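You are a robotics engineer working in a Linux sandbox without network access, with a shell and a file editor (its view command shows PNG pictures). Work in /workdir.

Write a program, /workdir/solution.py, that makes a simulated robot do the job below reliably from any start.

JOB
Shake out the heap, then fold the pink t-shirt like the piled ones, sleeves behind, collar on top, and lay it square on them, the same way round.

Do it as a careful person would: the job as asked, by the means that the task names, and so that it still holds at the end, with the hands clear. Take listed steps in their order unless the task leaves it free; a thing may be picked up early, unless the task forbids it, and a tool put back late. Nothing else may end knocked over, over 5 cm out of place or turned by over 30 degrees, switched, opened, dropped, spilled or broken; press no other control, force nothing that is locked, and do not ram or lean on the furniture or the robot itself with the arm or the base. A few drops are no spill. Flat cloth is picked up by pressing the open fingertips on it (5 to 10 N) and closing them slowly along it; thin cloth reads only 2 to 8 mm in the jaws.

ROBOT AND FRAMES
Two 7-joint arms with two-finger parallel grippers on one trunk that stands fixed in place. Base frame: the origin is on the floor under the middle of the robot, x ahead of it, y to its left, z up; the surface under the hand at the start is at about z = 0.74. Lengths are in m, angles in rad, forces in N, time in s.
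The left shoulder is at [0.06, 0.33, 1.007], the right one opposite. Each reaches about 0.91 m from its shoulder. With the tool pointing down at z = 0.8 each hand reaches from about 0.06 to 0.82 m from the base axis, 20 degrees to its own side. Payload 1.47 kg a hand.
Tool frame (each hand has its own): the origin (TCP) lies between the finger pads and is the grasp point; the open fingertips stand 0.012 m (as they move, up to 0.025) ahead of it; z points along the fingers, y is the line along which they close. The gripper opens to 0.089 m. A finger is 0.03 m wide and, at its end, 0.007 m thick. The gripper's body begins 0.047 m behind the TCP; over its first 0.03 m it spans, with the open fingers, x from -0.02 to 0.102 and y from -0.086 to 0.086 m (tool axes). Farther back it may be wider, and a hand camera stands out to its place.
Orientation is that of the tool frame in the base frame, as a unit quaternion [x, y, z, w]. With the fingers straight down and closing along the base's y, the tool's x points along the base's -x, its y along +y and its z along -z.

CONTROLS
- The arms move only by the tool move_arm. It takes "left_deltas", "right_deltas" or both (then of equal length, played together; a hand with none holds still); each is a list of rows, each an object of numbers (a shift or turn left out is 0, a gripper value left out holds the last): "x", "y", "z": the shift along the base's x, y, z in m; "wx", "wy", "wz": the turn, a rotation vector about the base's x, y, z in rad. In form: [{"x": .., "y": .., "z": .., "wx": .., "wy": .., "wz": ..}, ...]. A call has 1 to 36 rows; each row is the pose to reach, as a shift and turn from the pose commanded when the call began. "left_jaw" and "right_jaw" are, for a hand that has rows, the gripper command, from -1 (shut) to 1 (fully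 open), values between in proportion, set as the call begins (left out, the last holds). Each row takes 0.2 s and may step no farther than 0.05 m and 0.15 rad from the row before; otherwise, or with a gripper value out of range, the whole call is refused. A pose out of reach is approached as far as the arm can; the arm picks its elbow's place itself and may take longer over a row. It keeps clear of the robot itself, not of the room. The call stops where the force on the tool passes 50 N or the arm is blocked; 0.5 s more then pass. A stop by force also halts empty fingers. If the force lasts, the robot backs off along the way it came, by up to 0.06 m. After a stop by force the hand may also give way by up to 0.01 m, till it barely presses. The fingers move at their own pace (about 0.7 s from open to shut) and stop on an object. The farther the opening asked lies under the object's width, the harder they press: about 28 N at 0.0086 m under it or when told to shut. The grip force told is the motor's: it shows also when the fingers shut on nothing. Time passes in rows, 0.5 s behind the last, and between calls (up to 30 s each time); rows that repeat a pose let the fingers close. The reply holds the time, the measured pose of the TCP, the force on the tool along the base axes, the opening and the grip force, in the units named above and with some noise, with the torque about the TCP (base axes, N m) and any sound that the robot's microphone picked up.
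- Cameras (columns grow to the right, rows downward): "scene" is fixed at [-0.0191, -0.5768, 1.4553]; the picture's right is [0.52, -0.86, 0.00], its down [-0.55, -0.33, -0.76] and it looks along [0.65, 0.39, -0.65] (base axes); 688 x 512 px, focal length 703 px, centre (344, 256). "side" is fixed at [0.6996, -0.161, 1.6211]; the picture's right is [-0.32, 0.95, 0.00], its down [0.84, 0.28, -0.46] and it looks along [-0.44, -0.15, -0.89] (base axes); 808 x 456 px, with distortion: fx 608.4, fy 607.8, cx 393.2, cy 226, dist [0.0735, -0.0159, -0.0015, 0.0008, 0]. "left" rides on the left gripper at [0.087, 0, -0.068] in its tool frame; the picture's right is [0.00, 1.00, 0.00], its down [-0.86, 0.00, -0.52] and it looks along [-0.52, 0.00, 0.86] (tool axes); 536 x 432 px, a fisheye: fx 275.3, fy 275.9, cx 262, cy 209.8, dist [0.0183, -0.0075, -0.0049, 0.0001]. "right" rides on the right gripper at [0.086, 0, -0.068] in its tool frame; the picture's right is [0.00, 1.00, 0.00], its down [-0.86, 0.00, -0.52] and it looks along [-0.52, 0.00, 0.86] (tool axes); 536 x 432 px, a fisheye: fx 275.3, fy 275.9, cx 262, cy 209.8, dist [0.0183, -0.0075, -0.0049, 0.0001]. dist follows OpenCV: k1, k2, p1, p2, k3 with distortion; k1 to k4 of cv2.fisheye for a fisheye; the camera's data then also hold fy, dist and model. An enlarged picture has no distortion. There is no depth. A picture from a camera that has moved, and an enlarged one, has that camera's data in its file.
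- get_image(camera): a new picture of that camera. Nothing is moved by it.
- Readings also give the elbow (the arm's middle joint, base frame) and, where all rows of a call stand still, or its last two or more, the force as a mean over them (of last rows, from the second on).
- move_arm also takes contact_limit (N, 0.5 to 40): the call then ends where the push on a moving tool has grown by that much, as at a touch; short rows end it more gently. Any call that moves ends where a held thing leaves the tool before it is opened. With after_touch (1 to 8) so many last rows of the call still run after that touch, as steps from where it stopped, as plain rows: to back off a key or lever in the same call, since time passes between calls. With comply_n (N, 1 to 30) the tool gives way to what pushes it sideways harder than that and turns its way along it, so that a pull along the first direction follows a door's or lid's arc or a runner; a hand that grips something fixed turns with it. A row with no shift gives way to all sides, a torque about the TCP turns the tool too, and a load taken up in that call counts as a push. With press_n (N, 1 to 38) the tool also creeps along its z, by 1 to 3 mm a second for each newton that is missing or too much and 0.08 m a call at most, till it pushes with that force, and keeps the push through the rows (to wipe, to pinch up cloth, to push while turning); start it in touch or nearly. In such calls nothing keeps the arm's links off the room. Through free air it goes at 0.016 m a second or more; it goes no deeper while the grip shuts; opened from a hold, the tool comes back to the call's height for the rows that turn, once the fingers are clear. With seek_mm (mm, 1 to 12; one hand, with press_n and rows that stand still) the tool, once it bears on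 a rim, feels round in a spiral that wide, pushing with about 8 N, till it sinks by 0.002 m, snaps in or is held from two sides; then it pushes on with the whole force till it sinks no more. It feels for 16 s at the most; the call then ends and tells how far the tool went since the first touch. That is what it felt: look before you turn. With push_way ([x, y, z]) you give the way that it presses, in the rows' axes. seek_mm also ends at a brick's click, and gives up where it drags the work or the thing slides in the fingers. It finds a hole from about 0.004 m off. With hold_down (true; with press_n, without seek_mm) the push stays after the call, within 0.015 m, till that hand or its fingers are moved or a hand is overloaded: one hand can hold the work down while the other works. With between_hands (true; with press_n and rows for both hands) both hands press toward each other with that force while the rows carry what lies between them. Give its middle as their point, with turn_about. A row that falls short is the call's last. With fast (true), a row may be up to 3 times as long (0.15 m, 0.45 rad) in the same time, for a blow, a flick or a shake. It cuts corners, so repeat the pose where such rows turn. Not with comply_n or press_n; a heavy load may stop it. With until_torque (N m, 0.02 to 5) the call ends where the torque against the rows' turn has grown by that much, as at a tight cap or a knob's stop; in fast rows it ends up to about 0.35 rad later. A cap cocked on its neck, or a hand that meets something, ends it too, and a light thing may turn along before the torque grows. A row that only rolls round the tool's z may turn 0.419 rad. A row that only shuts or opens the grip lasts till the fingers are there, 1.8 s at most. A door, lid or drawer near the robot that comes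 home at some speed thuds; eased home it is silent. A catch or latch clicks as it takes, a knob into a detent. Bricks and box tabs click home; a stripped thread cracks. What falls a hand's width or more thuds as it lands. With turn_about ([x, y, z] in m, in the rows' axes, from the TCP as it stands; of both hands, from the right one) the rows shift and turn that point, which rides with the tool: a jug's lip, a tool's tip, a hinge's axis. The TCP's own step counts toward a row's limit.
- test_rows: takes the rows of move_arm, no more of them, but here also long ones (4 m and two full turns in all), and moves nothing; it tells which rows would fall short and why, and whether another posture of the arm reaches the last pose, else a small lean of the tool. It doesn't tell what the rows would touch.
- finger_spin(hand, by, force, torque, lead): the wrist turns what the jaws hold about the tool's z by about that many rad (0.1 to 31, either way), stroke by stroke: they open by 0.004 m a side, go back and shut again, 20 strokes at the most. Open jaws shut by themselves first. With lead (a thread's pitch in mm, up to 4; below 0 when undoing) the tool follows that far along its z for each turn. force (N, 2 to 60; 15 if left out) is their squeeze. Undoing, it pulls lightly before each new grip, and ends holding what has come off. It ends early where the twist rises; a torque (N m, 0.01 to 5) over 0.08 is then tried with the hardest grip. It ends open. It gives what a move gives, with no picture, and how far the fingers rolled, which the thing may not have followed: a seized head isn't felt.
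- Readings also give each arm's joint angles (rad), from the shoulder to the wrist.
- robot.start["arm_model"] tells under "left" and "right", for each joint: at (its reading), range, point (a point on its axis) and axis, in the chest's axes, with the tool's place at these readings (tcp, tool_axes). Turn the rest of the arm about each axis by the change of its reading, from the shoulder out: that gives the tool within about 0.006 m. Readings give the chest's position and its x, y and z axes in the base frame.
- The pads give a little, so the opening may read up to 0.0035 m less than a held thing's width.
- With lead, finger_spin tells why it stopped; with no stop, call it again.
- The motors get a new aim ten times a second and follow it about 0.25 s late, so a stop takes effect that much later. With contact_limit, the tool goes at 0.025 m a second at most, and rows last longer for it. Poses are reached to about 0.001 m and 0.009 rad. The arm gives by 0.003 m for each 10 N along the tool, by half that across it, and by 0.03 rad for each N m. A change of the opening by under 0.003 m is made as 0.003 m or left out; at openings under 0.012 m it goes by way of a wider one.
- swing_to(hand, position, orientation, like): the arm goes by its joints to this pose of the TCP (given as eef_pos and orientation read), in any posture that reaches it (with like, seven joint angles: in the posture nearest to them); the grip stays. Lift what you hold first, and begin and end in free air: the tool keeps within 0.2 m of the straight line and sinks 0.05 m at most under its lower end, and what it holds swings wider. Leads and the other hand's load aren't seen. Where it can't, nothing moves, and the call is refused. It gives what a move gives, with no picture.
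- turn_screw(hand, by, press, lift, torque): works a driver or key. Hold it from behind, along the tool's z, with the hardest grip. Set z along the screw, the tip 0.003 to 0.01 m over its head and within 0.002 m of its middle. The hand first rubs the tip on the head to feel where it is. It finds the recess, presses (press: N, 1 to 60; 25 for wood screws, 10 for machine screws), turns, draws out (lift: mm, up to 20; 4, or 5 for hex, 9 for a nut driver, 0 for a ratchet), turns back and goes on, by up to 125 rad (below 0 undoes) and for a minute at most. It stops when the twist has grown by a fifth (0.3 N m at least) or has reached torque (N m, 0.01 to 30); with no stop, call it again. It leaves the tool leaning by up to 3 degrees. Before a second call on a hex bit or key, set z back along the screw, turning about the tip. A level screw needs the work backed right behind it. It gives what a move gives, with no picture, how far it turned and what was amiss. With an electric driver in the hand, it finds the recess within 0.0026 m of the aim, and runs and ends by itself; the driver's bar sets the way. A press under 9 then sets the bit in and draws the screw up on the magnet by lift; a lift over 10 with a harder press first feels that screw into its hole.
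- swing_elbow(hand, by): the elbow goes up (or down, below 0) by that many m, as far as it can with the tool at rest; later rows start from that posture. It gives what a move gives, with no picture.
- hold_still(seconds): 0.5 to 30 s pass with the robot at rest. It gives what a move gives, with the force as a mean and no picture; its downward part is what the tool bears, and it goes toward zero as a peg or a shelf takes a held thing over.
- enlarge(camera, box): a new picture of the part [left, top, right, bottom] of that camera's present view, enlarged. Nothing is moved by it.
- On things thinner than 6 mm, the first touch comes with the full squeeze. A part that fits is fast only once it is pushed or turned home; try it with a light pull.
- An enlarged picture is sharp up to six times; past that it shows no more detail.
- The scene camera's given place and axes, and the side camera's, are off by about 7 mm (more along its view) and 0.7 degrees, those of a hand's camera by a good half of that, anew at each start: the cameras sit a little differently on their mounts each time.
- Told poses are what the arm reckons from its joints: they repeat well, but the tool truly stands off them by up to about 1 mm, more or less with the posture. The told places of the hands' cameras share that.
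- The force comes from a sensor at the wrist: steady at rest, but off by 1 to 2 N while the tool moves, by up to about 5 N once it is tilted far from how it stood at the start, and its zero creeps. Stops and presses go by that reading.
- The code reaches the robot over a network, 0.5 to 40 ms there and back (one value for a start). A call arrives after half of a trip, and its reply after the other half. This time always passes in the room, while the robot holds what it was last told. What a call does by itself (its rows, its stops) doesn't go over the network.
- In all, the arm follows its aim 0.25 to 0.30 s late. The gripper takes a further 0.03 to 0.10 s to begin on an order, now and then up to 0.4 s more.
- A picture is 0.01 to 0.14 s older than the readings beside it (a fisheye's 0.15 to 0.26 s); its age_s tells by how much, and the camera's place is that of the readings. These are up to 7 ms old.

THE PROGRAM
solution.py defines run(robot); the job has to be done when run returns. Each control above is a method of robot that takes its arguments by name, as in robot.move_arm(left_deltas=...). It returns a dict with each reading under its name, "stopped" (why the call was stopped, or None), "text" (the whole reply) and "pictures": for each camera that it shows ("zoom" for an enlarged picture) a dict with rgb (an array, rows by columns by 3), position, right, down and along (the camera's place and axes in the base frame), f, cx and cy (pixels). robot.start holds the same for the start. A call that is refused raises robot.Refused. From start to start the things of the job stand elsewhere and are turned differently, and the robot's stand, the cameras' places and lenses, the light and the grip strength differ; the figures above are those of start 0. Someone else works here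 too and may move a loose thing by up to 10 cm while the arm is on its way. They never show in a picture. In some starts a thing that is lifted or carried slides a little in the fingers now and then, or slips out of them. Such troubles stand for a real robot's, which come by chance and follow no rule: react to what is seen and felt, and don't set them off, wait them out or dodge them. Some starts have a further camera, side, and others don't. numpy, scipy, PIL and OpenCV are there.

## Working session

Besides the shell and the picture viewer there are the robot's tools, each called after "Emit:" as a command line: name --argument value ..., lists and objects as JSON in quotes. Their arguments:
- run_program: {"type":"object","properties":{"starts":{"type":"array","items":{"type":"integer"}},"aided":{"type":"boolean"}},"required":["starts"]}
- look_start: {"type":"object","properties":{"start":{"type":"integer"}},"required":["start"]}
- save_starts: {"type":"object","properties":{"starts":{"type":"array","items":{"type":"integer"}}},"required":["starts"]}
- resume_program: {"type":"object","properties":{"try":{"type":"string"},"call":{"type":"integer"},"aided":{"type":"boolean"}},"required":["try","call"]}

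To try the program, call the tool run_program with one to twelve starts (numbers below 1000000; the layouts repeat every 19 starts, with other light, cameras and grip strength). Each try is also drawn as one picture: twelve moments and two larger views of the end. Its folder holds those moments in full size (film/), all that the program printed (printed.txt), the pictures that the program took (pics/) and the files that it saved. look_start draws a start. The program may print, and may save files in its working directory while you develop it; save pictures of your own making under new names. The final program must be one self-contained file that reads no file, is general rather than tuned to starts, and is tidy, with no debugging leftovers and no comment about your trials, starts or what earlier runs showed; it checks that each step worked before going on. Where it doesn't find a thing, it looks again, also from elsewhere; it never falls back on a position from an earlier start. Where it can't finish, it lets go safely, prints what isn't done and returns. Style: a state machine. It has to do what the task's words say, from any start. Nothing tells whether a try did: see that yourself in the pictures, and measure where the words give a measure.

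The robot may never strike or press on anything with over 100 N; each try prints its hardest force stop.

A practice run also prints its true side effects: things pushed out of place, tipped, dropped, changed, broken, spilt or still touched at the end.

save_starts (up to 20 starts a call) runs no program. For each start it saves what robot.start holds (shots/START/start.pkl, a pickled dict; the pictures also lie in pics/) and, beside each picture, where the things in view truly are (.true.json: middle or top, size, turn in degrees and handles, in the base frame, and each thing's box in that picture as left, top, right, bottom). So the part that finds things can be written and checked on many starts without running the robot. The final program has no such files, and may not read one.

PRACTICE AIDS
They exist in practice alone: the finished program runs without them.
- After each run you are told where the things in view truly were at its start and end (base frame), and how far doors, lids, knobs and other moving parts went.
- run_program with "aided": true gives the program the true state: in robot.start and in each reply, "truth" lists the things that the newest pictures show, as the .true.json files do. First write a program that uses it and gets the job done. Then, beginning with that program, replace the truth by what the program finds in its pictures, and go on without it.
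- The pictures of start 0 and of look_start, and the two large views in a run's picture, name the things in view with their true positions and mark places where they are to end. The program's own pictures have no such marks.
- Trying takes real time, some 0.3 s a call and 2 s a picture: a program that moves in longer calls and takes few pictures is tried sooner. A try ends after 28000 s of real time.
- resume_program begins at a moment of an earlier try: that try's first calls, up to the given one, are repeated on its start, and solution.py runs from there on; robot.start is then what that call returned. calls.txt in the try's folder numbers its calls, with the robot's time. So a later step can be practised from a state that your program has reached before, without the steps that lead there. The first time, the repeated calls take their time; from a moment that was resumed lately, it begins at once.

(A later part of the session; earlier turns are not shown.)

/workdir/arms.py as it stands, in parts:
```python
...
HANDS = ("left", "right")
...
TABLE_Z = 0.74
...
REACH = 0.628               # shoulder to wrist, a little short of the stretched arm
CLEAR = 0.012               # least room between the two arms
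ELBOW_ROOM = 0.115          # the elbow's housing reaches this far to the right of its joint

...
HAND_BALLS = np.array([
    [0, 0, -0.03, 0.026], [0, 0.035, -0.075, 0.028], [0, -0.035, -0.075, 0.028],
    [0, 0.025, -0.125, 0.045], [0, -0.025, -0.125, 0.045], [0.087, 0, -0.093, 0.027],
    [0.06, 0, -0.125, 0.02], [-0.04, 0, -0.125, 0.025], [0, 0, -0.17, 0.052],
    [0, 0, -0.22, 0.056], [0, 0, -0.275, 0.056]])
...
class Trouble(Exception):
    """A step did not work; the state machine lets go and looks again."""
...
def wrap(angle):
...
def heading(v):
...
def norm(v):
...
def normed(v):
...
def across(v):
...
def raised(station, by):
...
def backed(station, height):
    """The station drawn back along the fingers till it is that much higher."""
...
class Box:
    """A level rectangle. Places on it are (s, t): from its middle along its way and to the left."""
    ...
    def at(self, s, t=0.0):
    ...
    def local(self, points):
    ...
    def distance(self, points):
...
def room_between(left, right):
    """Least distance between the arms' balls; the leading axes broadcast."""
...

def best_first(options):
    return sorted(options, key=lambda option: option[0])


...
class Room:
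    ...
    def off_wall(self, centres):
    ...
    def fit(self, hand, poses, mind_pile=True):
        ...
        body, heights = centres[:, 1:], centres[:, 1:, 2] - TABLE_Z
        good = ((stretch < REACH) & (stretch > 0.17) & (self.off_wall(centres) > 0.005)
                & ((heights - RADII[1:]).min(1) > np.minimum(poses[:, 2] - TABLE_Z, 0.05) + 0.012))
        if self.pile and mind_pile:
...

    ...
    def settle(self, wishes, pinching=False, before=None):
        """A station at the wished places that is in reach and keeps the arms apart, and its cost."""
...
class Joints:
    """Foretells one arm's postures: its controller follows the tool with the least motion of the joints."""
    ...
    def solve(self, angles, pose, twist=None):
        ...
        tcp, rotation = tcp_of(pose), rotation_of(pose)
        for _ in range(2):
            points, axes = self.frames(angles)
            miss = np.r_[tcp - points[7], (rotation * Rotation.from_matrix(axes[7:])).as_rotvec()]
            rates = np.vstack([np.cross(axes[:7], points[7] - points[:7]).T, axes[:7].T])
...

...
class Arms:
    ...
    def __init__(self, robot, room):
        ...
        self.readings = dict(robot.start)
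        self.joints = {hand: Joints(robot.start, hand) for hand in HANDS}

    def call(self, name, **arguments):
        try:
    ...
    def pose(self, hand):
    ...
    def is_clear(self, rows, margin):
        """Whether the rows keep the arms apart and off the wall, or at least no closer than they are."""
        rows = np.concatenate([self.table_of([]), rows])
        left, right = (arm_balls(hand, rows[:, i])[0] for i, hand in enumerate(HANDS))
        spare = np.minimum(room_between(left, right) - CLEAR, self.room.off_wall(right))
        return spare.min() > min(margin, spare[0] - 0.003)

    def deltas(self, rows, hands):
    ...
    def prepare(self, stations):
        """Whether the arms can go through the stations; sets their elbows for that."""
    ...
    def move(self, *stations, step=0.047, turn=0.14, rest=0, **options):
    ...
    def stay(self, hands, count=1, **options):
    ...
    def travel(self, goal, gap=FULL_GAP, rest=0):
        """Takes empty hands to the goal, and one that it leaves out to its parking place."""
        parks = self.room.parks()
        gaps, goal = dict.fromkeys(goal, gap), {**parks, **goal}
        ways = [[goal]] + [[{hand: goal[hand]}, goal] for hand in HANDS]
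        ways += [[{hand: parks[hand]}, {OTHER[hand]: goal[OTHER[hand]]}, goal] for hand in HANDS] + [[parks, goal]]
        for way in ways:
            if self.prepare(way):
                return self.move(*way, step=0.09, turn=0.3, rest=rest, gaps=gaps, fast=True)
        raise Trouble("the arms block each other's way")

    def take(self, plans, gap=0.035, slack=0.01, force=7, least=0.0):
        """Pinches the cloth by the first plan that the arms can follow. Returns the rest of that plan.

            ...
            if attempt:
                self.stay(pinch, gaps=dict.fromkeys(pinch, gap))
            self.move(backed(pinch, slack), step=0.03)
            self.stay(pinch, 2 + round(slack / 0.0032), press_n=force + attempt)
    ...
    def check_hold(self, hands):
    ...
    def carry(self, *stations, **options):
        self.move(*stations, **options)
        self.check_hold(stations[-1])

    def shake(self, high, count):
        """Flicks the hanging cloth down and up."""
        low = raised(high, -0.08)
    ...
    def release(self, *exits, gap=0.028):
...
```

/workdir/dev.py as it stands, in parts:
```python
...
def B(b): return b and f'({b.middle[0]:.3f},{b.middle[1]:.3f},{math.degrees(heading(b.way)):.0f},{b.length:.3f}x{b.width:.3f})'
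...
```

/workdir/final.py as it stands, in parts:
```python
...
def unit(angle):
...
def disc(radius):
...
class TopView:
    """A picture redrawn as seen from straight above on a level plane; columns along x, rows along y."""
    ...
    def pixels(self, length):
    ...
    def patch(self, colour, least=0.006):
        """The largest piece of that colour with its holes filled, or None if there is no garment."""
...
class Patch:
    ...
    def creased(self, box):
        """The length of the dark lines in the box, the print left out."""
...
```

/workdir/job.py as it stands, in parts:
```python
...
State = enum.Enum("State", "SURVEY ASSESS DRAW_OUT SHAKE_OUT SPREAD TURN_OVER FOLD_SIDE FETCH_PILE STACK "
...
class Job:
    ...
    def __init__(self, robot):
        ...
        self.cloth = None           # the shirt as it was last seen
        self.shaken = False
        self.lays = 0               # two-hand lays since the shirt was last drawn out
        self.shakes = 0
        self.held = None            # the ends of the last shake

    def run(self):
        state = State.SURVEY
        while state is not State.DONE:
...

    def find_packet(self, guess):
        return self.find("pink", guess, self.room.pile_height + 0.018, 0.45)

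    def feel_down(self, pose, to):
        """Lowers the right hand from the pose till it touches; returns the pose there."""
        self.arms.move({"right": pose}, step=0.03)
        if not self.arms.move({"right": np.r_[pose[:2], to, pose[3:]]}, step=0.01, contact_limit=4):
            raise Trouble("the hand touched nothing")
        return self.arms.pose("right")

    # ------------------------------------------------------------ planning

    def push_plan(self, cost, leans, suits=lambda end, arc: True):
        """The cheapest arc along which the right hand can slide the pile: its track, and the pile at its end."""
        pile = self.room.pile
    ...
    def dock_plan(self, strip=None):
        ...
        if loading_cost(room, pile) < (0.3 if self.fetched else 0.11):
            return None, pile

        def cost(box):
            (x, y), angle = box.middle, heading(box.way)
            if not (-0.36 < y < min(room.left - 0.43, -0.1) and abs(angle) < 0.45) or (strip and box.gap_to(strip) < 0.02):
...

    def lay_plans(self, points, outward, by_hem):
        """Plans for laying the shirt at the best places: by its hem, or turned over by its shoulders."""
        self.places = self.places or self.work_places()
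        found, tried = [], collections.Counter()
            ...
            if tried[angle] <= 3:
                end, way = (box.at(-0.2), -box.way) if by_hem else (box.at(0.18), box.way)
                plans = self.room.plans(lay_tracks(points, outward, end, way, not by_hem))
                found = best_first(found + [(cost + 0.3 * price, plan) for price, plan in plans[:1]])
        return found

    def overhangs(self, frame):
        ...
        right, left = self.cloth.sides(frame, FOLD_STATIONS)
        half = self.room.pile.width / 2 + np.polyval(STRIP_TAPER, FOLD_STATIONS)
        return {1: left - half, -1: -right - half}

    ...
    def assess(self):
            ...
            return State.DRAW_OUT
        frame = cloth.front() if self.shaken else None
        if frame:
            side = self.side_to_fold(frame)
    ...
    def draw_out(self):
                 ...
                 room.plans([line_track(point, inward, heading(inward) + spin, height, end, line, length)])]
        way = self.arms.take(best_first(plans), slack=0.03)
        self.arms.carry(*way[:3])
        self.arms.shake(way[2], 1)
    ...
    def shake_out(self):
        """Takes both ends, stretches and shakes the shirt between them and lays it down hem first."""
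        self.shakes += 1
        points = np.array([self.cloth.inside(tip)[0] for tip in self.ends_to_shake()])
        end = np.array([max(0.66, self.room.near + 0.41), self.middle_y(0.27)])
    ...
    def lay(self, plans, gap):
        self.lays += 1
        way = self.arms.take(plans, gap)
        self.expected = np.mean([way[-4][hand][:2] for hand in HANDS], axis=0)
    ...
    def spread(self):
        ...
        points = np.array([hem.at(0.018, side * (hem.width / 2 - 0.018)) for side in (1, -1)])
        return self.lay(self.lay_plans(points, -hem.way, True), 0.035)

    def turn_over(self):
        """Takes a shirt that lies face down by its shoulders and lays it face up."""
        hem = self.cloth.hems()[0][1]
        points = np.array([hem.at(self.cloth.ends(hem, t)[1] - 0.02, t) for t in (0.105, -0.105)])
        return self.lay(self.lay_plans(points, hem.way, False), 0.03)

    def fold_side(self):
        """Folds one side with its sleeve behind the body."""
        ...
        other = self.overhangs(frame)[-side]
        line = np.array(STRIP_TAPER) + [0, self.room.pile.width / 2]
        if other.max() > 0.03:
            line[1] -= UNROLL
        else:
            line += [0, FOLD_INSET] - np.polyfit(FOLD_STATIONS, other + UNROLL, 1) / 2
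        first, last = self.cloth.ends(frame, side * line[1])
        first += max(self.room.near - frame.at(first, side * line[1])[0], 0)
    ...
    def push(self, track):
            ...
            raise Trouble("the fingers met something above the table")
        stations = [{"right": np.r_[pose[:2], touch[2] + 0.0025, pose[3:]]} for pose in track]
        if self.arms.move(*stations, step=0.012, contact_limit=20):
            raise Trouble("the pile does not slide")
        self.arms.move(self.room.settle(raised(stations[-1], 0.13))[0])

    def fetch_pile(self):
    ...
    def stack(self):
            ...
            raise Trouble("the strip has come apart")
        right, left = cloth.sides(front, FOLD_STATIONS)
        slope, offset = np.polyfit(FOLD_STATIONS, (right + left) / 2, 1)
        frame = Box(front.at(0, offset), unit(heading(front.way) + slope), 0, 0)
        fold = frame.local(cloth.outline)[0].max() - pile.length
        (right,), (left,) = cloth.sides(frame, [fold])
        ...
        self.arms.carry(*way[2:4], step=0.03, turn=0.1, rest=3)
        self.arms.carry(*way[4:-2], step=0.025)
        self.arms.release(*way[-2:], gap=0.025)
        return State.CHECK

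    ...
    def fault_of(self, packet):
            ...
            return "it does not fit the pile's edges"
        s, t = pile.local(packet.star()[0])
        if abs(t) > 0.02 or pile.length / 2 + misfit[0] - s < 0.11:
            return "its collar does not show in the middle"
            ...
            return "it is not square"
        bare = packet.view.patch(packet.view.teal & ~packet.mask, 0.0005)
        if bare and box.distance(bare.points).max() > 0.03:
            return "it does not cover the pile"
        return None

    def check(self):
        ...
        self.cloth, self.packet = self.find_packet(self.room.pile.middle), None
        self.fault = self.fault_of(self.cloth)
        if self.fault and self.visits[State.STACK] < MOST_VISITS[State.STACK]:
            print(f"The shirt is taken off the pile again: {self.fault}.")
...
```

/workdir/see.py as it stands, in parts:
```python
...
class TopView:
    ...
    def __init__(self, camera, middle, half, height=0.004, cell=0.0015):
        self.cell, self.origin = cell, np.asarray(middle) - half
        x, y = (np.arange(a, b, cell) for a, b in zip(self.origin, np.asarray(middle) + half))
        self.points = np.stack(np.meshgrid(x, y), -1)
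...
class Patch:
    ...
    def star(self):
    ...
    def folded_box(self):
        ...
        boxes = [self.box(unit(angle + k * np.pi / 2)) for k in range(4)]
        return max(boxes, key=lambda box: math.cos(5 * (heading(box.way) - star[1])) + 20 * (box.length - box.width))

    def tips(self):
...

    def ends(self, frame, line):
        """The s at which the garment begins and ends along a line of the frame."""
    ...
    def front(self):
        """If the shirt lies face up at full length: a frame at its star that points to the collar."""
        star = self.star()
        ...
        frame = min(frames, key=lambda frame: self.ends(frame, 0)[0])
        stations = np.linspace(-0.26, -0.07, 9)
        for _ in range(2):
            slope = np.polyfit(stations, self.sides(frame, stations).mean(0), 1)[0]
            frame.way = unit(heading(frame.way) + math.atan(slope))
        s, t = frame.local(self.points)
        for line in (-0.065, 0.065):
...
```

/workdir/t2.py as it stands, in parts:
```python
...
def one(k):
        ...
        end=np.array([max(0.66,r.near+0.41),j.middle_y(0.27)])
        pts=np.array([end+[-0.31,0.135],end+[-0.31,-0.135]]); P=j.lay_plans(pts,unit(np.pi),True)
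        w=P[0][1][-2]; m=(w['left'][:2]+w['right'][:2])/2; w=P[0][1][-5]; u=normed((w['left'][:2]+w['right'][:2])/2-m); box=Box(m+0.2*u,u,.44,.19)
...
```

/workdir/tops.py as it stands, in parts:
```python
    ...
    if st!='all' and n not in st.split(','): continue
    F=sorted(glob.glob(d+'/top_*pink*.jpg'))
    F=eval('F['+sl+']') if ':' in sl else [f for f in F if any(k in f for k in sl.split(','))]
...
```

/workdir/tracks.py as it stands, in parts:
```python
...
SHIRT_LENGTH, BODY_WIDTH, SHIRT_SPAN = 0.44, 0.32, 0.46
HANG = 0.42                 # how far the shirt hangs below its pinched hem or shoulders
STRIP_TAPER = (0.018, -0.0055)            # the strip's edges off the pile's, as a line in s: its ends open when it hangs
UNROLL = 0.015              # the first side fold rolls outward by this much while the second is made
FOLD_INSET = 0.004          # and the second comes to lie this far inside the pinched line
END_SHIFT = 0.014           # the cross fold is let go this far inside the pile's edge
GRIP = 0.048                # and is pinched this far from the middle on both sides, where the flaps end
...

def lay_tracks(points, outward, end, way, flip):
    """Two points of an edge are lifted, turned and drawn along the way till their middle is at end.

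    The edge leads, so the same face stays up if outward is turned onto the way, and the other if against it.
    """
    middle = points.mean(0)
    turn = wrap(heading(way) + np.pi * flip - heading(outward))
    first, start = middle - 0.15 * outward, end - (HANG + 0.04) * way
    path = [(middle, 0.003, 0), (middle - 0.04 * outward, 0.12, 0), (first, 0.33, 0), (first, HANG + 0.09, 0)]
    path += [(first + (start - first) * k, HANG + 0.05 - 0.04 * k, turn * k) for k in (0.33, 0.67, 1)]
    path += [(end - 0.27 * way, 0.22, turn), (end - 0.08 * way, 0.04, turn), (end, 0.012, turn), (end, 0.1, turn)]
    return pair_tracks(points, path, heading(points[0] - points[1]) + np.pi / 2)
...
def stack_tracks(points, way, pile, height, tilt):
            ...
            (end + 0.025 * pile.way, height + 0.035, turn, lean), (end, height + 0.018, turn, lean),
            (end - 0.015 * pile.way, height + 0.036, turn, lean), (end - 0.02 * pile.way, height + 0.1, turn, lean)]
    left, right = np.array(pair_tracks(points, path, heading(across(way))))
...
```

View /workdir/v/a.jpg

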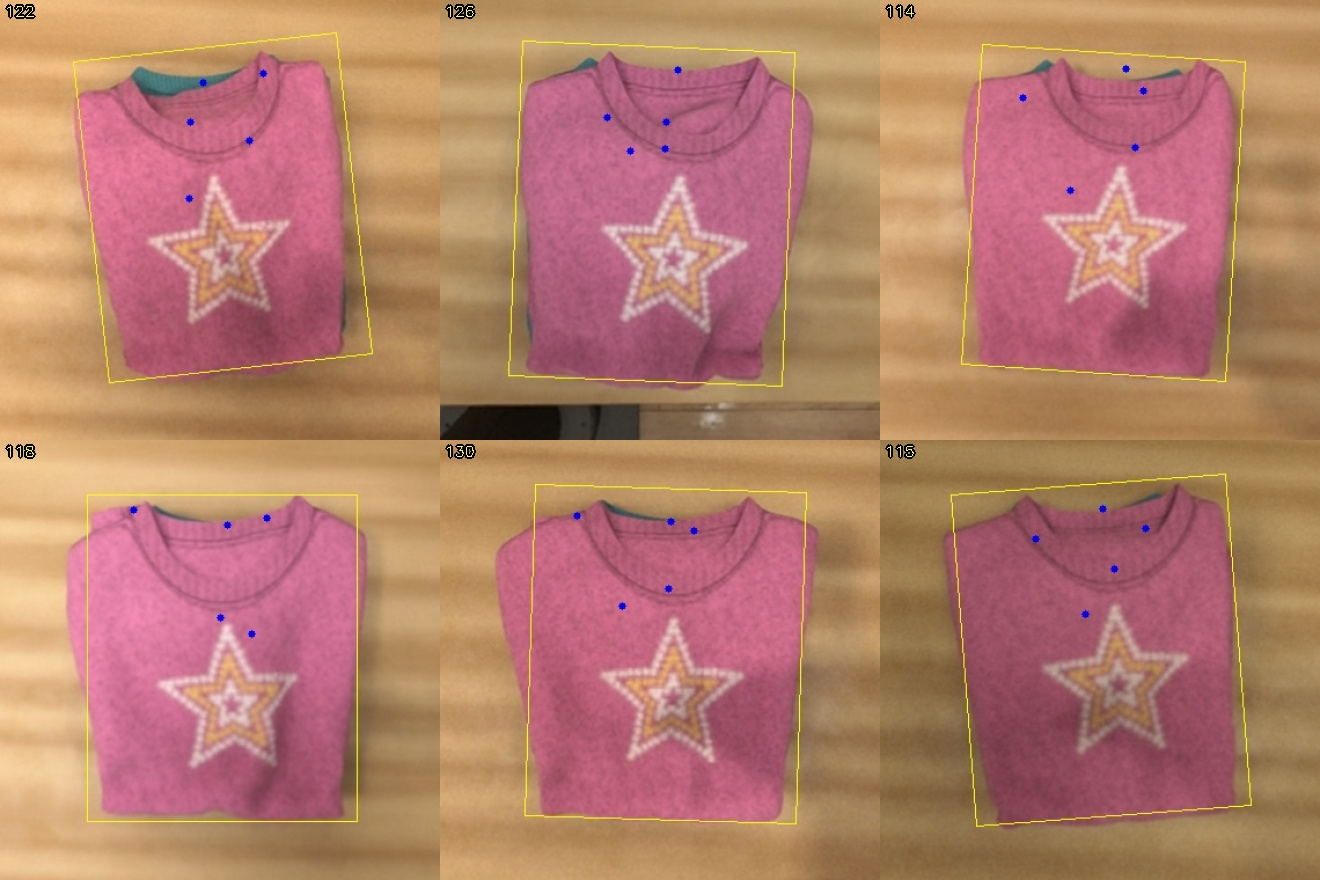

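```bash
cd /workdir && grep -A26 '== stack' runs/044_start126/log.txt | grep -v swing | cut -c1-200; for n in 114 115 116 117 118 122 124 130 131 132; do echo -n "$n "; grep -A16 '== stack' runs/044_start$n/log.txt | grep -m1 ' g0.00' | cut -c1-170; done
```

```text
== stack [123] t=223.7
  [125 t=226.1] l[0.36 0.4  1.05] [-0. -0. -0.] F[-1. -1. -0.] g0.0251 | r[0.422 0.005 1.198] [ 0.3 -0.   0. ] F[ 0. -0. -0.] g0.0883 E [-0.16  1.25] 
LOOK 12 [126] at [0.483 0.   ] area 0.075 hems [] front (0.568,-0.007,-0,0.000x0.000) 0.0 {'lies_open': 0.5, 'top_z': 0.778}
   sides [-0.076 -0.079 -0.077 -0.078 -0.078 -0.08  -0.081 -0.078  0.089  0.089  0.089  0.09   0.091  0.096  0.1    0.105]
  [132 t=237.6] l[0.472 0.087 0.832] [ 0.  -0.3  1.6] F[-1. -0. -0.] g0.04 | r[ 0.475 -0.089  0.833] [-0.   0.2 -1.6] F[ 1. -1. -0.] g0.0397 E [-0.37  1.28] 
  [134 t=239.0] l[0.474 0.051 0.754] [ 0.  -0.3  1.6] F[-1. -0. -0.] g0.04 | r[ 0.476 -0.052  0.753] [-0.   0.2 -1.6] F[ 1. -1. -0.] g0.0397 E [-0.35  1.24] 
  [135 t=240.6] l[0.476 0.047 0.746] [ 0.  -0.3  1.6] F[-1.  2.  9.] g0.0408 | r[ 0.477 -0.048  0.744] [ 0.   0.2 -1.6] F[-0. -4. 10.] g0.0405 E [-0.35  1.23] 
  [136 t=242.7] l[0.478 0.045 0.747] [ 0.  -0.4  1.6] F[1. 0. 9.] g0.0049 | r[ 0.478 -0.047  0.745] [ 0.   0.2 -1.6] F[ 1. -1.  8.] g0.0035 E [-0.35  1.23] 
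  [137 t=244.4] l[0.478 0.045 0.747] [ 0.  -0.4  1.6] F[-1. -0.  0.] g0.0397 | r[ 0.478 -0.047  0.745] [ 0.   0.2 -1.6] F[ 0. -2.  0.] g0.0397 E [-0.35  1.23] 
  [138 t=245.2] l[0.47  0.052 0.747] [-0.  -0.3  1.6] F[-0. -1. -0.] g0.0397 | r[ 0.472 -0.052  0.747] [-0.   0.2 -1.6] F[ 0. -2. -0.] g0.0397 E [-0.36  1.24] 
  [139 t=246.8] l[0.473 0.049 0.746] [ 0.  -0.3  1.6] F[-1.  2. 11.] g0.0408 | r[ 0.474 -0.05   0.744] [-0.   0.2 -1.6] F[-0. -3.  9.] g0.04 E [-0.35  1.23] 
  [140 t=248.9] l[0.474 0.049 0.747] [ 0.  -0.3  1.6] F[ 1. -0. 11.] g0.0049 | r[ 0.475 -0.048  0.745] [ 0.   0.2 -1.6] F[ 0. -2. 10.] g0.0041 E [-0.35  1.23] 
  [141 t=250.6] l[0.474 0.049 0.746] [ 0.  -0.3  1.6] F[-1. -0.  1.] g0.0397 | r[ 0.475 -0.048  0.745] [ 0.   0.2 -1.6] F[ 1. -1.  0.] g0.04 E [-0.35  1.23] 
  [142 t=251.4] l[0.47  0.052 0.747] [-0.  -0.3  1.6] F[ 0. -0.  1.] g0.04 | r[ 0.472 -0.053  0.747] [-0.   0.2 -1.6] F[ 1. -2. -0.] g0.04 E [-0.36  1.24] 
  [143 t=252.9] l[0.472 0.05  0.745] [-0.  -0.3  1.6] F[-1.  2. 11.] g0.0413 | r[ 0.475 -0.051  0.743] [-0.   0.2 -1.6] F[-0. -3. 11.] g0.0413 E [-0.35  1.23] 
  [144 t=258.5] l[0.474 0.048 0.747] [ 0.  -0.3  1.6] F[ 0.  0. 12.] g0.0059 | r[ 0.477 -0.05   0.745] [-0.   0.2 -1.6] F[ 2. -2. 11.] g0.0057 E [-0.35  1.23] 
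  [145 t=260.9] l[0.468 0.049 1.032] [-0.  -0.3  1.6] F[-0. -0. -1.] g0.0049 | r[ 0.471 -0.05   1.034] [-0.   0.2 -1.6] F[ 1. -1. -1.] g0.0051 E [-0.34  1.3 ] 
  [146 t=264.1] l[ 0.528 -0.217  1.042] [ 0.  -0.4  1.5] F[-1. -0. -1.] g0.0049 | r[ 0.523 -0.312  1.041] [ 0.   0.1 -1.6] F[ 0. -1. -1.] g0.0051 E [-0.46  1.27] 
  [147 t=267.8] l[ 0.286 -0.206  0.799] [ 0.3 -0.3  1.5] F[ 0. -0.  0.] g0.0049 | r[ 0.283 -0.302  0.798] [-0.   0.2 -1.6] F[ 1. -2. -0.] g0.0051 E [-0.51  1.2 ] 
  [148 t=268.7] l[ 0.286 -0.206  0.799] [ 0.3 -0.3  1.5] F[-0. -0. -1.] g0.0248 | r[ 0.283 -0.302  0.799] [-0.   0.2 -1.6] F[ 0. -2. -1.] g0.0251 E [-0.51  1.2 ] 
  [149 t=270.1] l[ 0.267 -0.176  0.88 ] [ 0.3 -0.3  1.5] F[-1. -1. -1.] g0.0248 | r[ 0.261 -0.331  0.879] [ 0.1  0.2 -1.6] F[ 0. -1. -1.] g0.0251 E [-0.5   1.09] 
== check [149] t=270.1
114   [181 t=326.7] l[0.472 0.118 0.748] [ 0.1 -0.3  1.8] F[-1. -0. 10.] g0.0068 | r[0.494 0.026 0.746] [-0.   0.2 -1.3] F[-1. -0.  9.] g0.0076 E [-0.21  1.23] 
115   [136 t=233.0] l[0.461 0.049 0.748] [ 0.  -0.4  1.6] F[-2.  0.  9.] g0.0059 | r[ 0.465 -0.046  0.746] [-0.   0.2 -1.5] F[ 0. -1.  9.] g0.0059 E [-0.2   1.26] 
116   [134 t=234.8] l[0.468 0.153 0.749] [ 0.1 -0.3  1.8] F[-0. -0. 10.] g0.0076 | r[0.486 0.062 0.746] [-0.   0.2 -1.4] F[ 0. -0.  9.] g0.006 E [-0.27  1.21] 
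117   [133 t=239.8] l[0.457 0.057 0.748] [ 0.  -0.4  1.6] F[0. 0. 9.] g0.0085 | r[ 0.458 -0.036  0.747] [-0.   0.2 -1.5] F[-1.  0.  9.] g0.0068 E [-0.24  1.26] 
118   [116 t=205.6] l[0.556 0.172 0.748] [ 0.1 -0.3  1.8] F[0. 0. 8.] g0.0055 | r[0.573 0.08  0.746] [-0.   0.2 -1.4] F[-0. -0.  9.] g0.0059 E [-0.19  1.17] 
122   [130 t=236.8] l[0.61  0.152 0.747] [ 0.  -0.3  1.6] F[-2.  1. 11.] g0.0038 | r[0.612 0.058 0.746] [ 0.   0.2 -1.6] F[-0. -1. 10.] g0.0073 E [-0.28  1.13] 
124   [135 t=237.1] l[0.496 0.114 0.749] [ 0.  -0.3  1.6] F[-1.  0.  9.] g0.006 | r[0.496 0.021 0.747] [ 0.   0.2 -1.6] F[-2.  0. 10.] g0.0064 E [-0.25  1.23] 
130   [155 t=263.1] l[0.469 0.045 0.749] [ 0.  -0.4  1.6] F[-1. -0. 10.] g0.0082 | r[ 0.473 -0.048  0.747] [ 0.   0.2 -1.5] F[ 0. -0. 10.] g0.0074 E [-0.29  1.26] 
131   [181 t=311.9] l[0.475 0.12  0.749] [ 0.1 -0.3  1.8] F[-1. -0.  9.] g0.0079 | r[0.494 0.028 0.746] [-0.   0.2 -1.4] F[-0. -0. 10.] g0.0067 E [-0.21  1.23] 
132   [159 t=287.9] l[0.556 0.169 0.748] [ 0.1 -0.3  1.8] F[-1.  0. 10.] g0.0067 | r[0.574 0.078 0.747] [-0.   0.2 -1.4] F[ 0. -1.  9.] g0.0061 E [-0.22  1.17] 
```

```bash
cd /workdir && python - <<'E'
import glob,cv2
from vis import sheet
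T=[];L=[]
for n in (122,126,114,118):
    f=sorted(glob.glob(f'runs/044_start{n}/film/*'))[-1]
    im=cv2.imread(f)[:,:,::-1]; print(im.shape); T.append(im); L.append(str(n))
sheet(T,2,'v/a.jpg',(688,512),L)
E
```

```text
(400, 640, 3)
(400, 640, 3)
(400, 640, 3)
(400, 640, 3)
```

View /workdir/v/a.jpg

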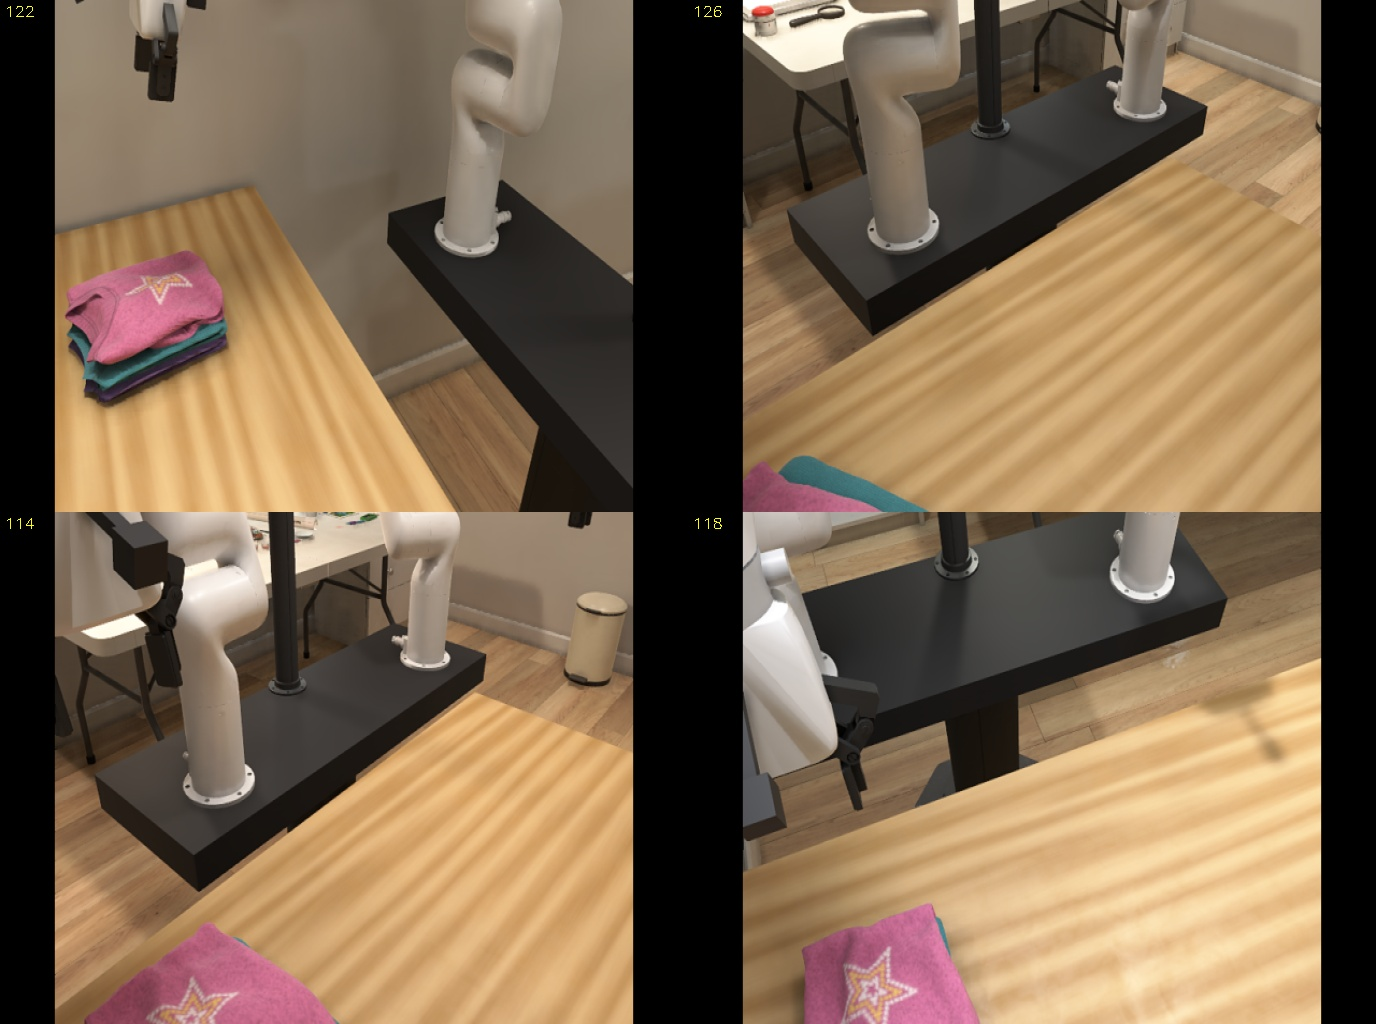

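```bash
cd /workdir && cat > cre.py <<'E'
import sys,glob,pickle,re
from job import *
from vis import sheet
T=[];L=[]
for d in sorted(glob.glob('runs/044_*'))[::2]:
    F=sorted(glob.glob(d+'/top_*pink*.jpg'))
    keep=[[f for f in F if 'shake' in f][-1]]+[f for f in F if 'spread' in f][-1:]+[f for f in F if 'fold_side' in f]+[f for f in F if 'check' in f][:1]
    if len(keep)<5: continue
    for f in keep:
        c,mid,h,t=pickle.load(open(f[:f.index('_pink')]+'.pkl','rb')); v=TopView(c,mid,0.27,h); p=v.patch(v.pink)
        shade = cv2.morphologyEx(v.log[..., 0], cv2.MORPH_BLACKHAT, disc(v.pixels(0.006)))
        im=v.rgb.copy(); im[(shade>0.11)&p.mask&(p.depth>0.01)]=(0,255,0); im[(shade>0.07)&(shade<=0.11)&p.mask&(p.depth>0.01)]=(0,0,255)
        T.append(im.transpose(1,0,2)[::-1,::-1].copy()); L.append(d[-3:]+' %.2f'%p.creased(Box(mid,unit(0),1,1)))
sheet(T,10,'v/a.jpg',(200,200),L)
E
python cre.py
```

```text
(no output)
```

View /workdir/v/a.jpg

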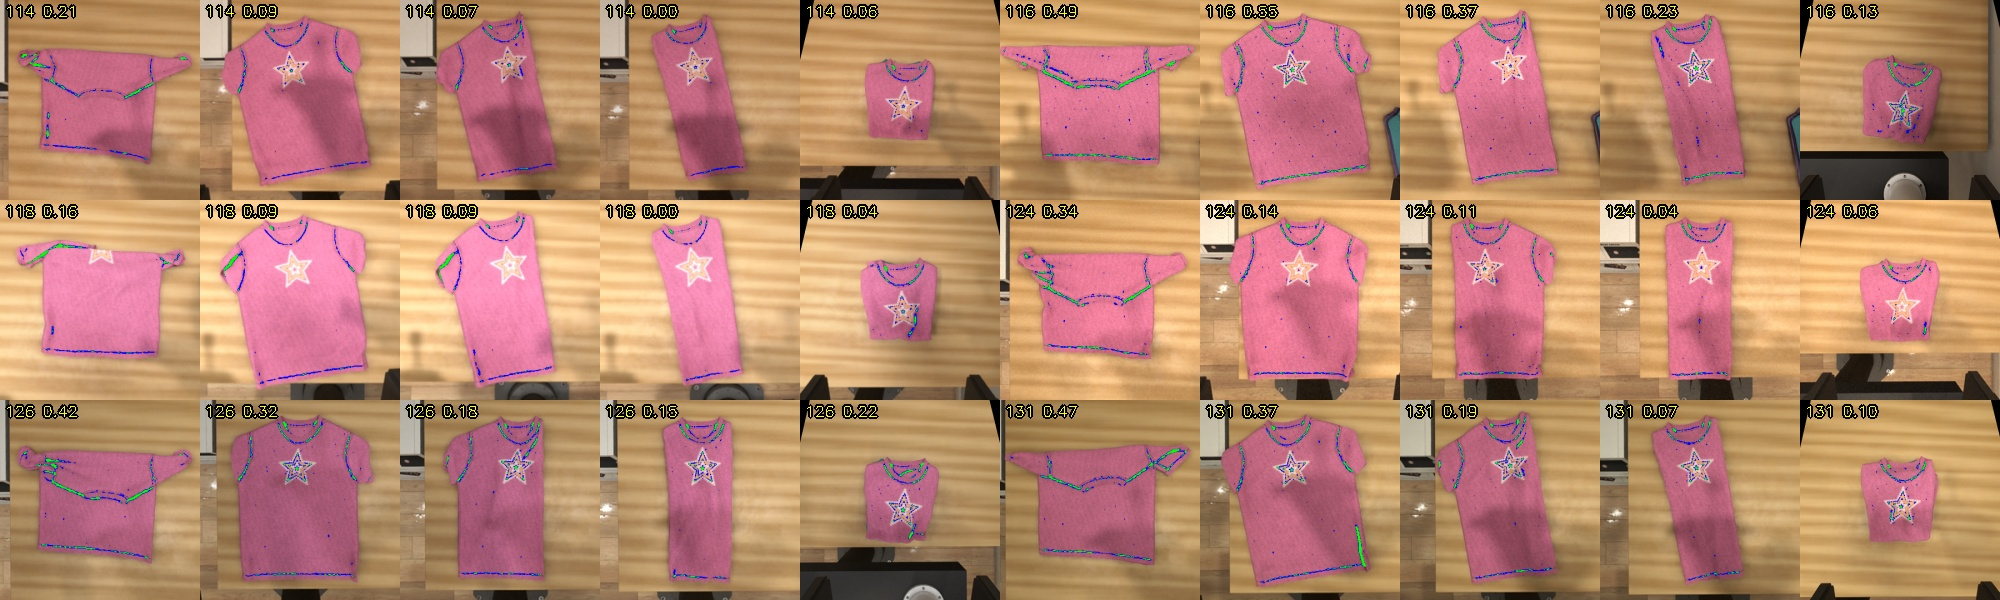

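```bash
cd /workdir && mkdir -p old/c6 && cp arms.py see.py tracks.py job.py dev.py old/c6/ && python - <<'E'
import re
def sub(f,a,b):
    s=open(f).read(); assert s.count(a)==1,(f,a,s.count(a)); open(f,'w').write(s.replace(a,b))
# ---- body clearance
sub('arms.py','''ELBOW_ROOM = 0.115 ''','''BODY_X = 0.125              # the front of the arms' bases
ELBOW_ROOM = 0.115 ''')
sub('arms.py','''def best_first(options):''','''def off_body(centres):
    """How far the hand's balls keep ahead of the robot's body."""
    return (centres[..., :len(HAND_BALLS), 0] - HAND_BALLS[:, 3]).min(-1) - BODY_X


def best_first(options):''')
sub('arms.py','''        good = ((stretch < REACH) & (stretch > 0.17) & (self.off_wall(centres) > 0.005)
''','''        good = ((stretch < REACH) & (stretch > 0.17) & (self.off_wall(centres) > 0.005) & (off_body(centres) > 0.025)
''')
sub('arms.py','''        """Whether the rows keep the arms apart and off the wall, or at least no closer than they are."""''','''        """Whether the rows keep the arms apart and off wall and body, or at least no closer than they are."""''')
sub('arms.py','''        spare = np.minimum(room_between(left, right) - CLEAR, self.room.off_wall(right))
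        return spare.min() > min(margin, spare[0] - 0.003)
''','''        spares = room_between(left, right) - CLEAR, self.room.off_wall(right), off_body(left), off_body(right)
        return all(spare.min() > min(margin, spare[0] - 0.003) for spare in spares)
''')
# ---- way back out
sub('arms.py','''        self.joints = {hand: Joints(robot.start, hand) for hand in HANDS}
''','''        self.joints = {hand: Joints(robot.start, hand) for hand in HANDS}
        self.trail = []             # the high stations through which the cloth was last carried, the latest first
''')
sub('arms.py','''        """Takes empty hands to the goal, and one that it leaves out to its parking place."""''','''        """Takes empty hands to the goal, and one that it leaves out to its parking place.

        Arms that are in each other's way first go back along their trail.
        """''')
sub('arms.py','''        for way in ways:
            if self.prepare(way):
                return self.move(*way, step=0.09, turn=0.3, rest=rest, gaps=gaps, fast=True)
''','''        for back, way in itertools.product(range(len(self.trail) + 1), ways):
            way = self.trail[:back] + way
            if self.prepare(way):
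                self.move(*way, step=0.09, turn=0.3, rest=rest, gaps=gaps, fast=True)
                self.trail = []
                return
''')
sub('arms.py','''        self.move(*stations, **options)
        self.check_hold(stations[-1])
''','''        self.move(*stations, **options)
        high = [station for station in stations if min(pose[2] for pose in station.values()) > TABLE_Z + 0.11]
        self.trail = high[::-1] + self.trail
        self.check_hold(stations[-1])
''')
sub('arms.py','''                self.stay(pinch, gaps=dict.fromkeys(pinch, gap))
''','''                self.release(backed(pinch, slack + 0.03), gap=gap)
''')
# ---- seeing
sub('see.py','''        self.cell, self.origin = cell, np.asarray(middle) - half
''','''        self.camera, self.cell, self.origin = camera, cell, np.asarray(middle) - half
''')
sub('see.py','''        return max(boxes, key=lambda box: math.cos(5 * (heading(box.way) - star[1])) + 20 * (box.length - box.width))
''','''        box = max(boxes, key=lambda box: math.cos(5 * (heading(box.way) - star[1])) + 20 * (box.length - box.width))
        return self.box(self.midline(box, np.linspace(-0.38, 0.3, 11) * box.length).way)
''')
sub('see.py','''    def ends(self, frame, line):''','''    def midline(self, frame, stations):
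        """The frame set on the line that runs midway between the garment's sides at those stations."""
        slope, offset = np.polyfit(stations, self.sides(frame, stations).mean(0), 1)
        return Box(frame.at(0, offset), unit(heading(frame.way) + math.atan(slope)), 0, 0)

    def ends(self, frame, line):''')
sub('see.py','''        stations = np.linspace(-0.26, -0.07, 9)
        for _ in range(2):
            slope = np.polyfit(stations, self.sides(frame, stations).mean(0), 1)[0]
            frame.way = unit(heading(frame.way) + math.atan(slope))
''','''        for _ in range(2):
            frame.way = self.midline(frame, np.linspace(-0.26, -0.07, 9)).way
''')
sub('see.py','''        """If the shirt lies face up at full length: a frame at its star that points to the collar."""''','''        """If the shirt lies face up at full length, its front bare: a frame at its star that points to the collar."""''')
sub('see.py','''                return None
        return frame

''','''                return None
        return frame if self.creased(Box(frame.at(-0.11), frame.way, 0.3, 0.15)) < 0.08 else None

''')
# ---- tracks
sub('tracks.py','''HANG = 0.42                 # how far the shirt hangs below its pinched hem or shoulders
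STRIP_TAPER = (0.018, -0.0055)            # the strip's edges off the pile's, as a line in s: its ends open when it hangs
UNROLL = 0.015              # the first side fold rolls outward by this much while the second is made
FOLD_INSET = 0.004          # and the second comes to lie this far inside the pinched line
END_SHIFT = 0.014 ''','''STRIP_INSET = 0.007         # the strip's edges lie this far inside the pile's, as it opens a little when it hangs
UNROLL = 0.01               # the first side fold rolls outward by this much while the second is made
SECOND_FOLD = (-0.025, -0.002)            # the second is pinched off the wanted edge by this line in s
FOLD_DRIFT = 0.007          # and both come to lie this far to the left of where they are pinched
END_SHIFT = 0.017 ''')
sub('tracks.py','''def lay_tracks(points, outward, end, way, flip):
    """Two points of an edge are lifted, turned and drawn along the way till their middle is at end.

    The edge leads, so the same face stays up if outward is turned onto the way, and the other if against it.
    """
    middle = points.mean(0)
    turn = wrap(heading(way) + np.pi * flip - heading(outward))
    first, start = middle - 0.15 * outward, end - (HANG + 0.04) * way
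    path = [(middle, 0.003, 0), (middle - 0.04 * outward, 0.12, 0), (first, 0.33, 0), (first, HANG + 0.09, 0)]
    path += [(first + (start - first) * k, HANG + 0.05 - 0.04 * k, turn * k) for k in (0.33, 0.67, 1)]
    path += [(end - 0.27 * way, 0.22, turn),''','''def lay_tracks(points, outward, hang, end, way, flip):
    """Two points of an edge are lifted till the shirt hangs, and drawn along the way till their middle is at end.

    The edge leads, so the same face stays up if outward is turned onto the way, and the other if against it.
    """
    middle = points.mean(0)
    turn = wrap(heading(way) + np.pi * flip - heading(outward))
    first, start = middle - 0.15 * outward, end - (hang + 0.04) * way
    path = [(middle, 0.003, 0), (middle - 0.04 * outward, 0.12, 0), (first, 0.33, 0), (first, hang + 0.09, 0)]
    path += [(first + (start - first) * k, hang + 0.05 - 0.04 * k, turn * k) for k in (0.33, 0.67, 1)]
    path += [(end - 0.27 * way, 0.22, turn),''')
sub('tracks.py','''(end - 0.015 * pile.way, height + 0.036, turn, lean), (end - 0.02 * pile.way, height + 0.1, turn, lean)]''','''(end - 0.015 * pile.way, height + 0.036, turn, lean), (end - 0.015 * pile.way, height + 0.07, turn, lean),
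            (end + 0.03 * pile.way, height + 0.13, turn, lean)]''')
# ---- job
sub('job.py','''        self.shaken = False
''','''        self.shaken = False
        self.flat = False           # whether it has been spread by its hem and since then only been folded
''')
sub('job.py','''    def find_packet(self, guess):
        return self.find("pink", guess, self.room.pile_height + 0.018, 0.45)
''','''    def find_packet(self, guess):
        return self.find("pink", guess, self.room.pile_height + 0.018, 0.45)

    def pile_under(self, packet):
        """The pile's box, shifted as far as it takes to hold all of the pile that shows beside the shirt."""
        pile = self.room.pile
        view = TopView(packet.view.camera, pile.middle, 0.25, self.room.pile_height - 0.005)
        bare = view.patch(view.teal, 0.0003)
        if bare is None:
            return pile
        shifts = [max(places.max() - size / 2, 0) + min(places.min() + size / 2, 0)
                  for places, size in zip(pile.local(bare.points), (pile.length, pile.width))]
        return Box(pile.at(*shifts), pile.way, pile.length, pile.width)
''')
sub('job.py','''    def lay_plans(self, points, outward, by_hem):
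        """Plans for laying the shirt at the best places: by its hem, or turned over by its shoulders."""
''','''    def lay_plans(self, points, outward, edge, flip):
        """Plans for laying the shirt at the best places, so that the held edge's middle lands at the place edge."""
''')
sub('job.py','''                end, way = (box.at(-0.2), -box.way) if by_hem else (box.at(0.18), box.way)
                plans = self.room.plans(lay_tracks(points, outward, end, way, not by_hem))
                found = best_first(found + [(cost + 0.3 * price, plan) for price, plan in plans[:1]])
''','''                end, hang = box.at(*edge), 0.42 if edge[0] else 0.35
                plans = self.room.plans(lay_tracks(points, outward, hang, end, normed(end - box.middle), flip))
                found = best_first(found + [(cost + 0.3 * price + 5 * max(price - 0.9, 0), plan)
                                            for price, plan in plans[:1]])
''')
sub('job.py','''        half = self.room.pile.width / 2 + np.polyval(STRIP_TAPER, FOLD_STATIONS)
''','''        half = self.room.pile.width / 2 - STRIP_INSET
''')
sub('job.py','''        frame = cloth.front() if self.shaken else None
''','''        frame = cloth.front() if self.flat else None
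''')
sub('job.py','''        way = self.arms.take(best_first(plans), slack=0.03)
''','''        self.flat = False
        way = self.arms.take(best_first(plans), slack=0.03)
''')
sub('job.py','''        self.shakes += 1
''','''        self.shakes, self.flat = self.shakes + 1, False
''')
sub('job.py','''        self.lays += 1
''','''        self.lays, self.flat = self.lays + 1, False
''')
sub('job.py','''        self.held = None
        return State.ASSESS

    def spread''','''        self.held = None

    def spread''')
sub('job.py','''        return self.lay(self.lay_plans(points, -hem.way, True), 0.035)
''','''        self.lay(self.lay_plans(points, -hem.way, (-0.2, 0), False), 0.035)
        self.flat = True
        return State.ASSESS
''')
sub('job.py','''        """Takes a shirt that lies face down by its shoulders and lays it face up."""
        hem = self.cloth.hems()[0][1]
        points = np.array([hem.at(self.cloth.ends(hem, t)[1] - 0.02, t) for t in (0.105, -0.105)])
        return self.lay(self.lay_plans(points, hem.way, False), 0.03)
''','''        """Takes a shirt that lies face down by its shoulders or by one side, and lays it face up."""
        hem = self.cloth.hems()[0][1]
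        shoulders = np.array([hem.at(self.cloth.ends(hem, t)[1] - 0.02, t) for t in (0.11, -0.11)])
        plans = self.lay_plans(shoulders, hem.way, (0.18, 0), True)
        for side, shoulder in zip((1, -1), shoulders):
            points = np.array([shoulder, hem.at(0.018, side * (hem.width / 2 - 0.018))])
            plans += self.lay_plans(points, side * across(hem.way), (0, -side * 0.12), True)
        self.lay(best_first(plans), 0.03)
        return State.ASSESS
''')
sub('job.py','''        line = np.array(STRIP_TAPER) + [0, self.room.pile.width / 2]
        if other.max() > 0.03:
            line[1] -= UNROLL
        else:
            line += [0, FOLD_INSET] - np.polyfit(FOLD_STATIONS, other + UNROLL, 1) / 2
''','''        line = np.array([0, self.room.pile.width / 2 - STRIP_INSET - side * FOLD_DRIFT])
        if other.max() > 0.03:
            line[1] -= UNROLL
        else:
            line += SECOND_FOLD - np.polyfit(FOLD_STATIONS, other + UNROLL, 1) / 2
''')
sub('job.py','''        stations = [{"right": np.r_[pose[:2], touch[2] + 0.0025, pose[3:]]} for pose in track]
        if self.arms.move(*stations, step=0.012, contact_limit=20):
            raise Trouble("the pile does not slide")
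        self.arms.move(self.room.settle(raised(stations[-1], 0.13))[0])
''','''        stations = [{"right": np.r_[pose[:2], touch[2] + 0.0025, pose[3:]]} for pose in track]
        self.arms.move(*stations[:2], step=0.008)
        self.arms.move(*stations[2:-1], step=0.018, rest=2)
        self.arms.move(stations[-1], self.room.settle(raised(stations[-1], 0.13))[0])
''')
sub('job.py','''        right, left = cloth.sides(front, FOLD_STATIONS)
        slope, offset = np.polyfit(FOLD_STATIONS, (right + left) / 2, 1)
        frame = Box(front.at(0, offset), unit(heading(front.way) + slope), 0, 0)
''','''        frame = cloth.midline(front, FOLD_STATIONS)
''')
sub('job.py','''        self.arms.carry(*way[4:-2], step=0.025)
        self.arms.release(*way[-2:], gap=0.025)
        return State.CHECK''','''        self.arms.carry(*way[4:-3], step=0.025)
        self.arms.release(*way[-3:], gap=0.025)
        return State.CHECK''')
sub('job.py','''        s, t = pile.local(packet.star()[0])
        if abs(t) > 0.02 or pile.length / 2 + misfit[0] - s < 0.11:''','''        s, t = box.local(packet.star()[0])
        if abs(t) > 0.018 or box.length / 2 - s < 0.11:''')
sub('job.py','''        bare = packet.view.patch(packet.view.teal & ~packet.mask, 0.0005)
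        if bare and box.distance(bare.points).max() > 0.03:
            return "it does not cover the pile"
''','''        if packet.creased(Box(box.at(-0.04), box.way, 0.14, box.width)) > 0.08:
            return "it is not smooth"
''')
sub('job.py','''        self.fault = self.fault_of(self.cloth)
''','''        self.room.pile = self.pile_under(self.cloth)
        self.fault = self.fault_of(self.cloth)
''')
sub('t2.py','j.lay_plans(pts,unit(np.pi),True)','j.lay_plans(pts,unit(np.pi),(-0.2,0),False)')
E
grep -h 'LOOK.*front (' runs/044_*/log.txt | sed 's/.*0.000x0.000) //' | cut -d' ' -f1 | sort | uniq -c
cat > t9.py <<'E'
from t2 import *
def f(a):
    k,u=a; j=mk(k); r=j.room; j.dock=j.dock_plan()[1]; j.places=j.work_places(); box=j.places[0][1]
    way=unit(math.radians(u)); hem=Box(box.middle-0.22*way,way,0,0.305); o=f'{k} u{u} {B(box)}'; t=time.time()
    sh=np.array([hem.at(0.385,t) for t in (0.11,-0.11)])
    P=[j.lay_plans(sh,hem.way,(0.18,0),True)]+[j.lay_plans(np.array([s,hem.at(0.018,side*0.135)]),side*across(hem.way),(0,-side*0.12),True) for side,s in zip((1,-1),sh)]
    for p in P:
        o+=' | '+(f'{p[0][0]:.2f} lean {max(norm(q[3:5]) for w in p[0][1] for q in w.values()):.1f} turn {math.degrees(p[0][1][-1]["left"][5]-p[0][1][1]["left"][5]):.0f}' if p else '-')
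    return o+f' t{time.time()-t:.0f}'
if __name__=='__main__':
    with Pool() as p:
        for o in p.imap(f,[(k,u) for k in (11,1,2,7,8) for u in (5,90,180)]): print(o,flush=True)
E
timeout 550 python t9.py
```

```text
     43 0.0
      1 0.07
11 u5 (0.55,0.04,10) | 4.65 lean 1.1 turn 125 | 0.51 lean 0.9 turn 5 | 0.54 lean 1.1 turn 5 t21
11 u90 (0.55,0.04,10) | 0.52 lean 0.6 turn 100 | 0.52 lean 0.7 turn -80 | 0.49 lean 1.1 turn -80 t5
11 u180 (0.55,0.04,10) | 0.39 lean 0.3 turn 10 | 0.74 lean 0.8 turn -170 | 0.71 lean 0.7 turn 170 t6
1 u5 (0.47,-0.00,0) | 3.91 lean 0.9 turn 135 | 0.19 lean 0.8 turn -5 | 0.18 lean 0.8 turn -5 t17
1 u90 (0.47,-0.00,0) | 0.25 lean 0.5 turn 90 | 0.32 lean 1.2 turn -90 | 0.25 lean 0.8 turn -90 t6
1 u180 (0.47,-0.00,0) | 0.13 lean 0.2 turn 0 | 0.46 lean 0.5 turn -170 | 0.55 lean 1.4 turn -180 t5
2 u5 (0.48,0.10,10) | 3.90 lean 0.6 turn -125 | 0.25 lean 1.1 turn 15 | 0.17 lean 0.7 turn 5 t16
2 u90 (0.48,0.10,10) | 0.29 lean 0.4 turn 100 | 0.26 lean 0.6 turn -70 | 0.21 lean 0.7 turn -70 t6
2 u180 (0.48,0.10,10) | 0.14 lean 0.2 turn 10 | 0.36 lean 0.8 turn -160 | 0.47 lean 1.3 turn -180 t3
7 u5 (0.56,0.20,20) | 4.16 lean 0.7 turn -105 | 0.47 lean 0.8 turn 15 | 0.34 lean 0.8 turn 15 t7
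7 u90 (0.56,0.20,20) | 0.49 lean 0.8 turn 110 | 0.36 lean 0.8 turn -70 | 0.31 lean 0.8 turn -70 t3
7 u180 (0.56,0.20,20) | 0.28 lean 0.8 turn 20 | - | - t2
8 u5 (0.64,0.20,20) | - | - | - t1
8 u90 (0.64,0.20,20) | - | 1.20 lean 0.9 turn -70 | 1.21 lean 1.2 turn -70 t2
8 u180 (0.64,0.20,20) | 1.32 lean 0.8 turn 10 | - | - t1
```

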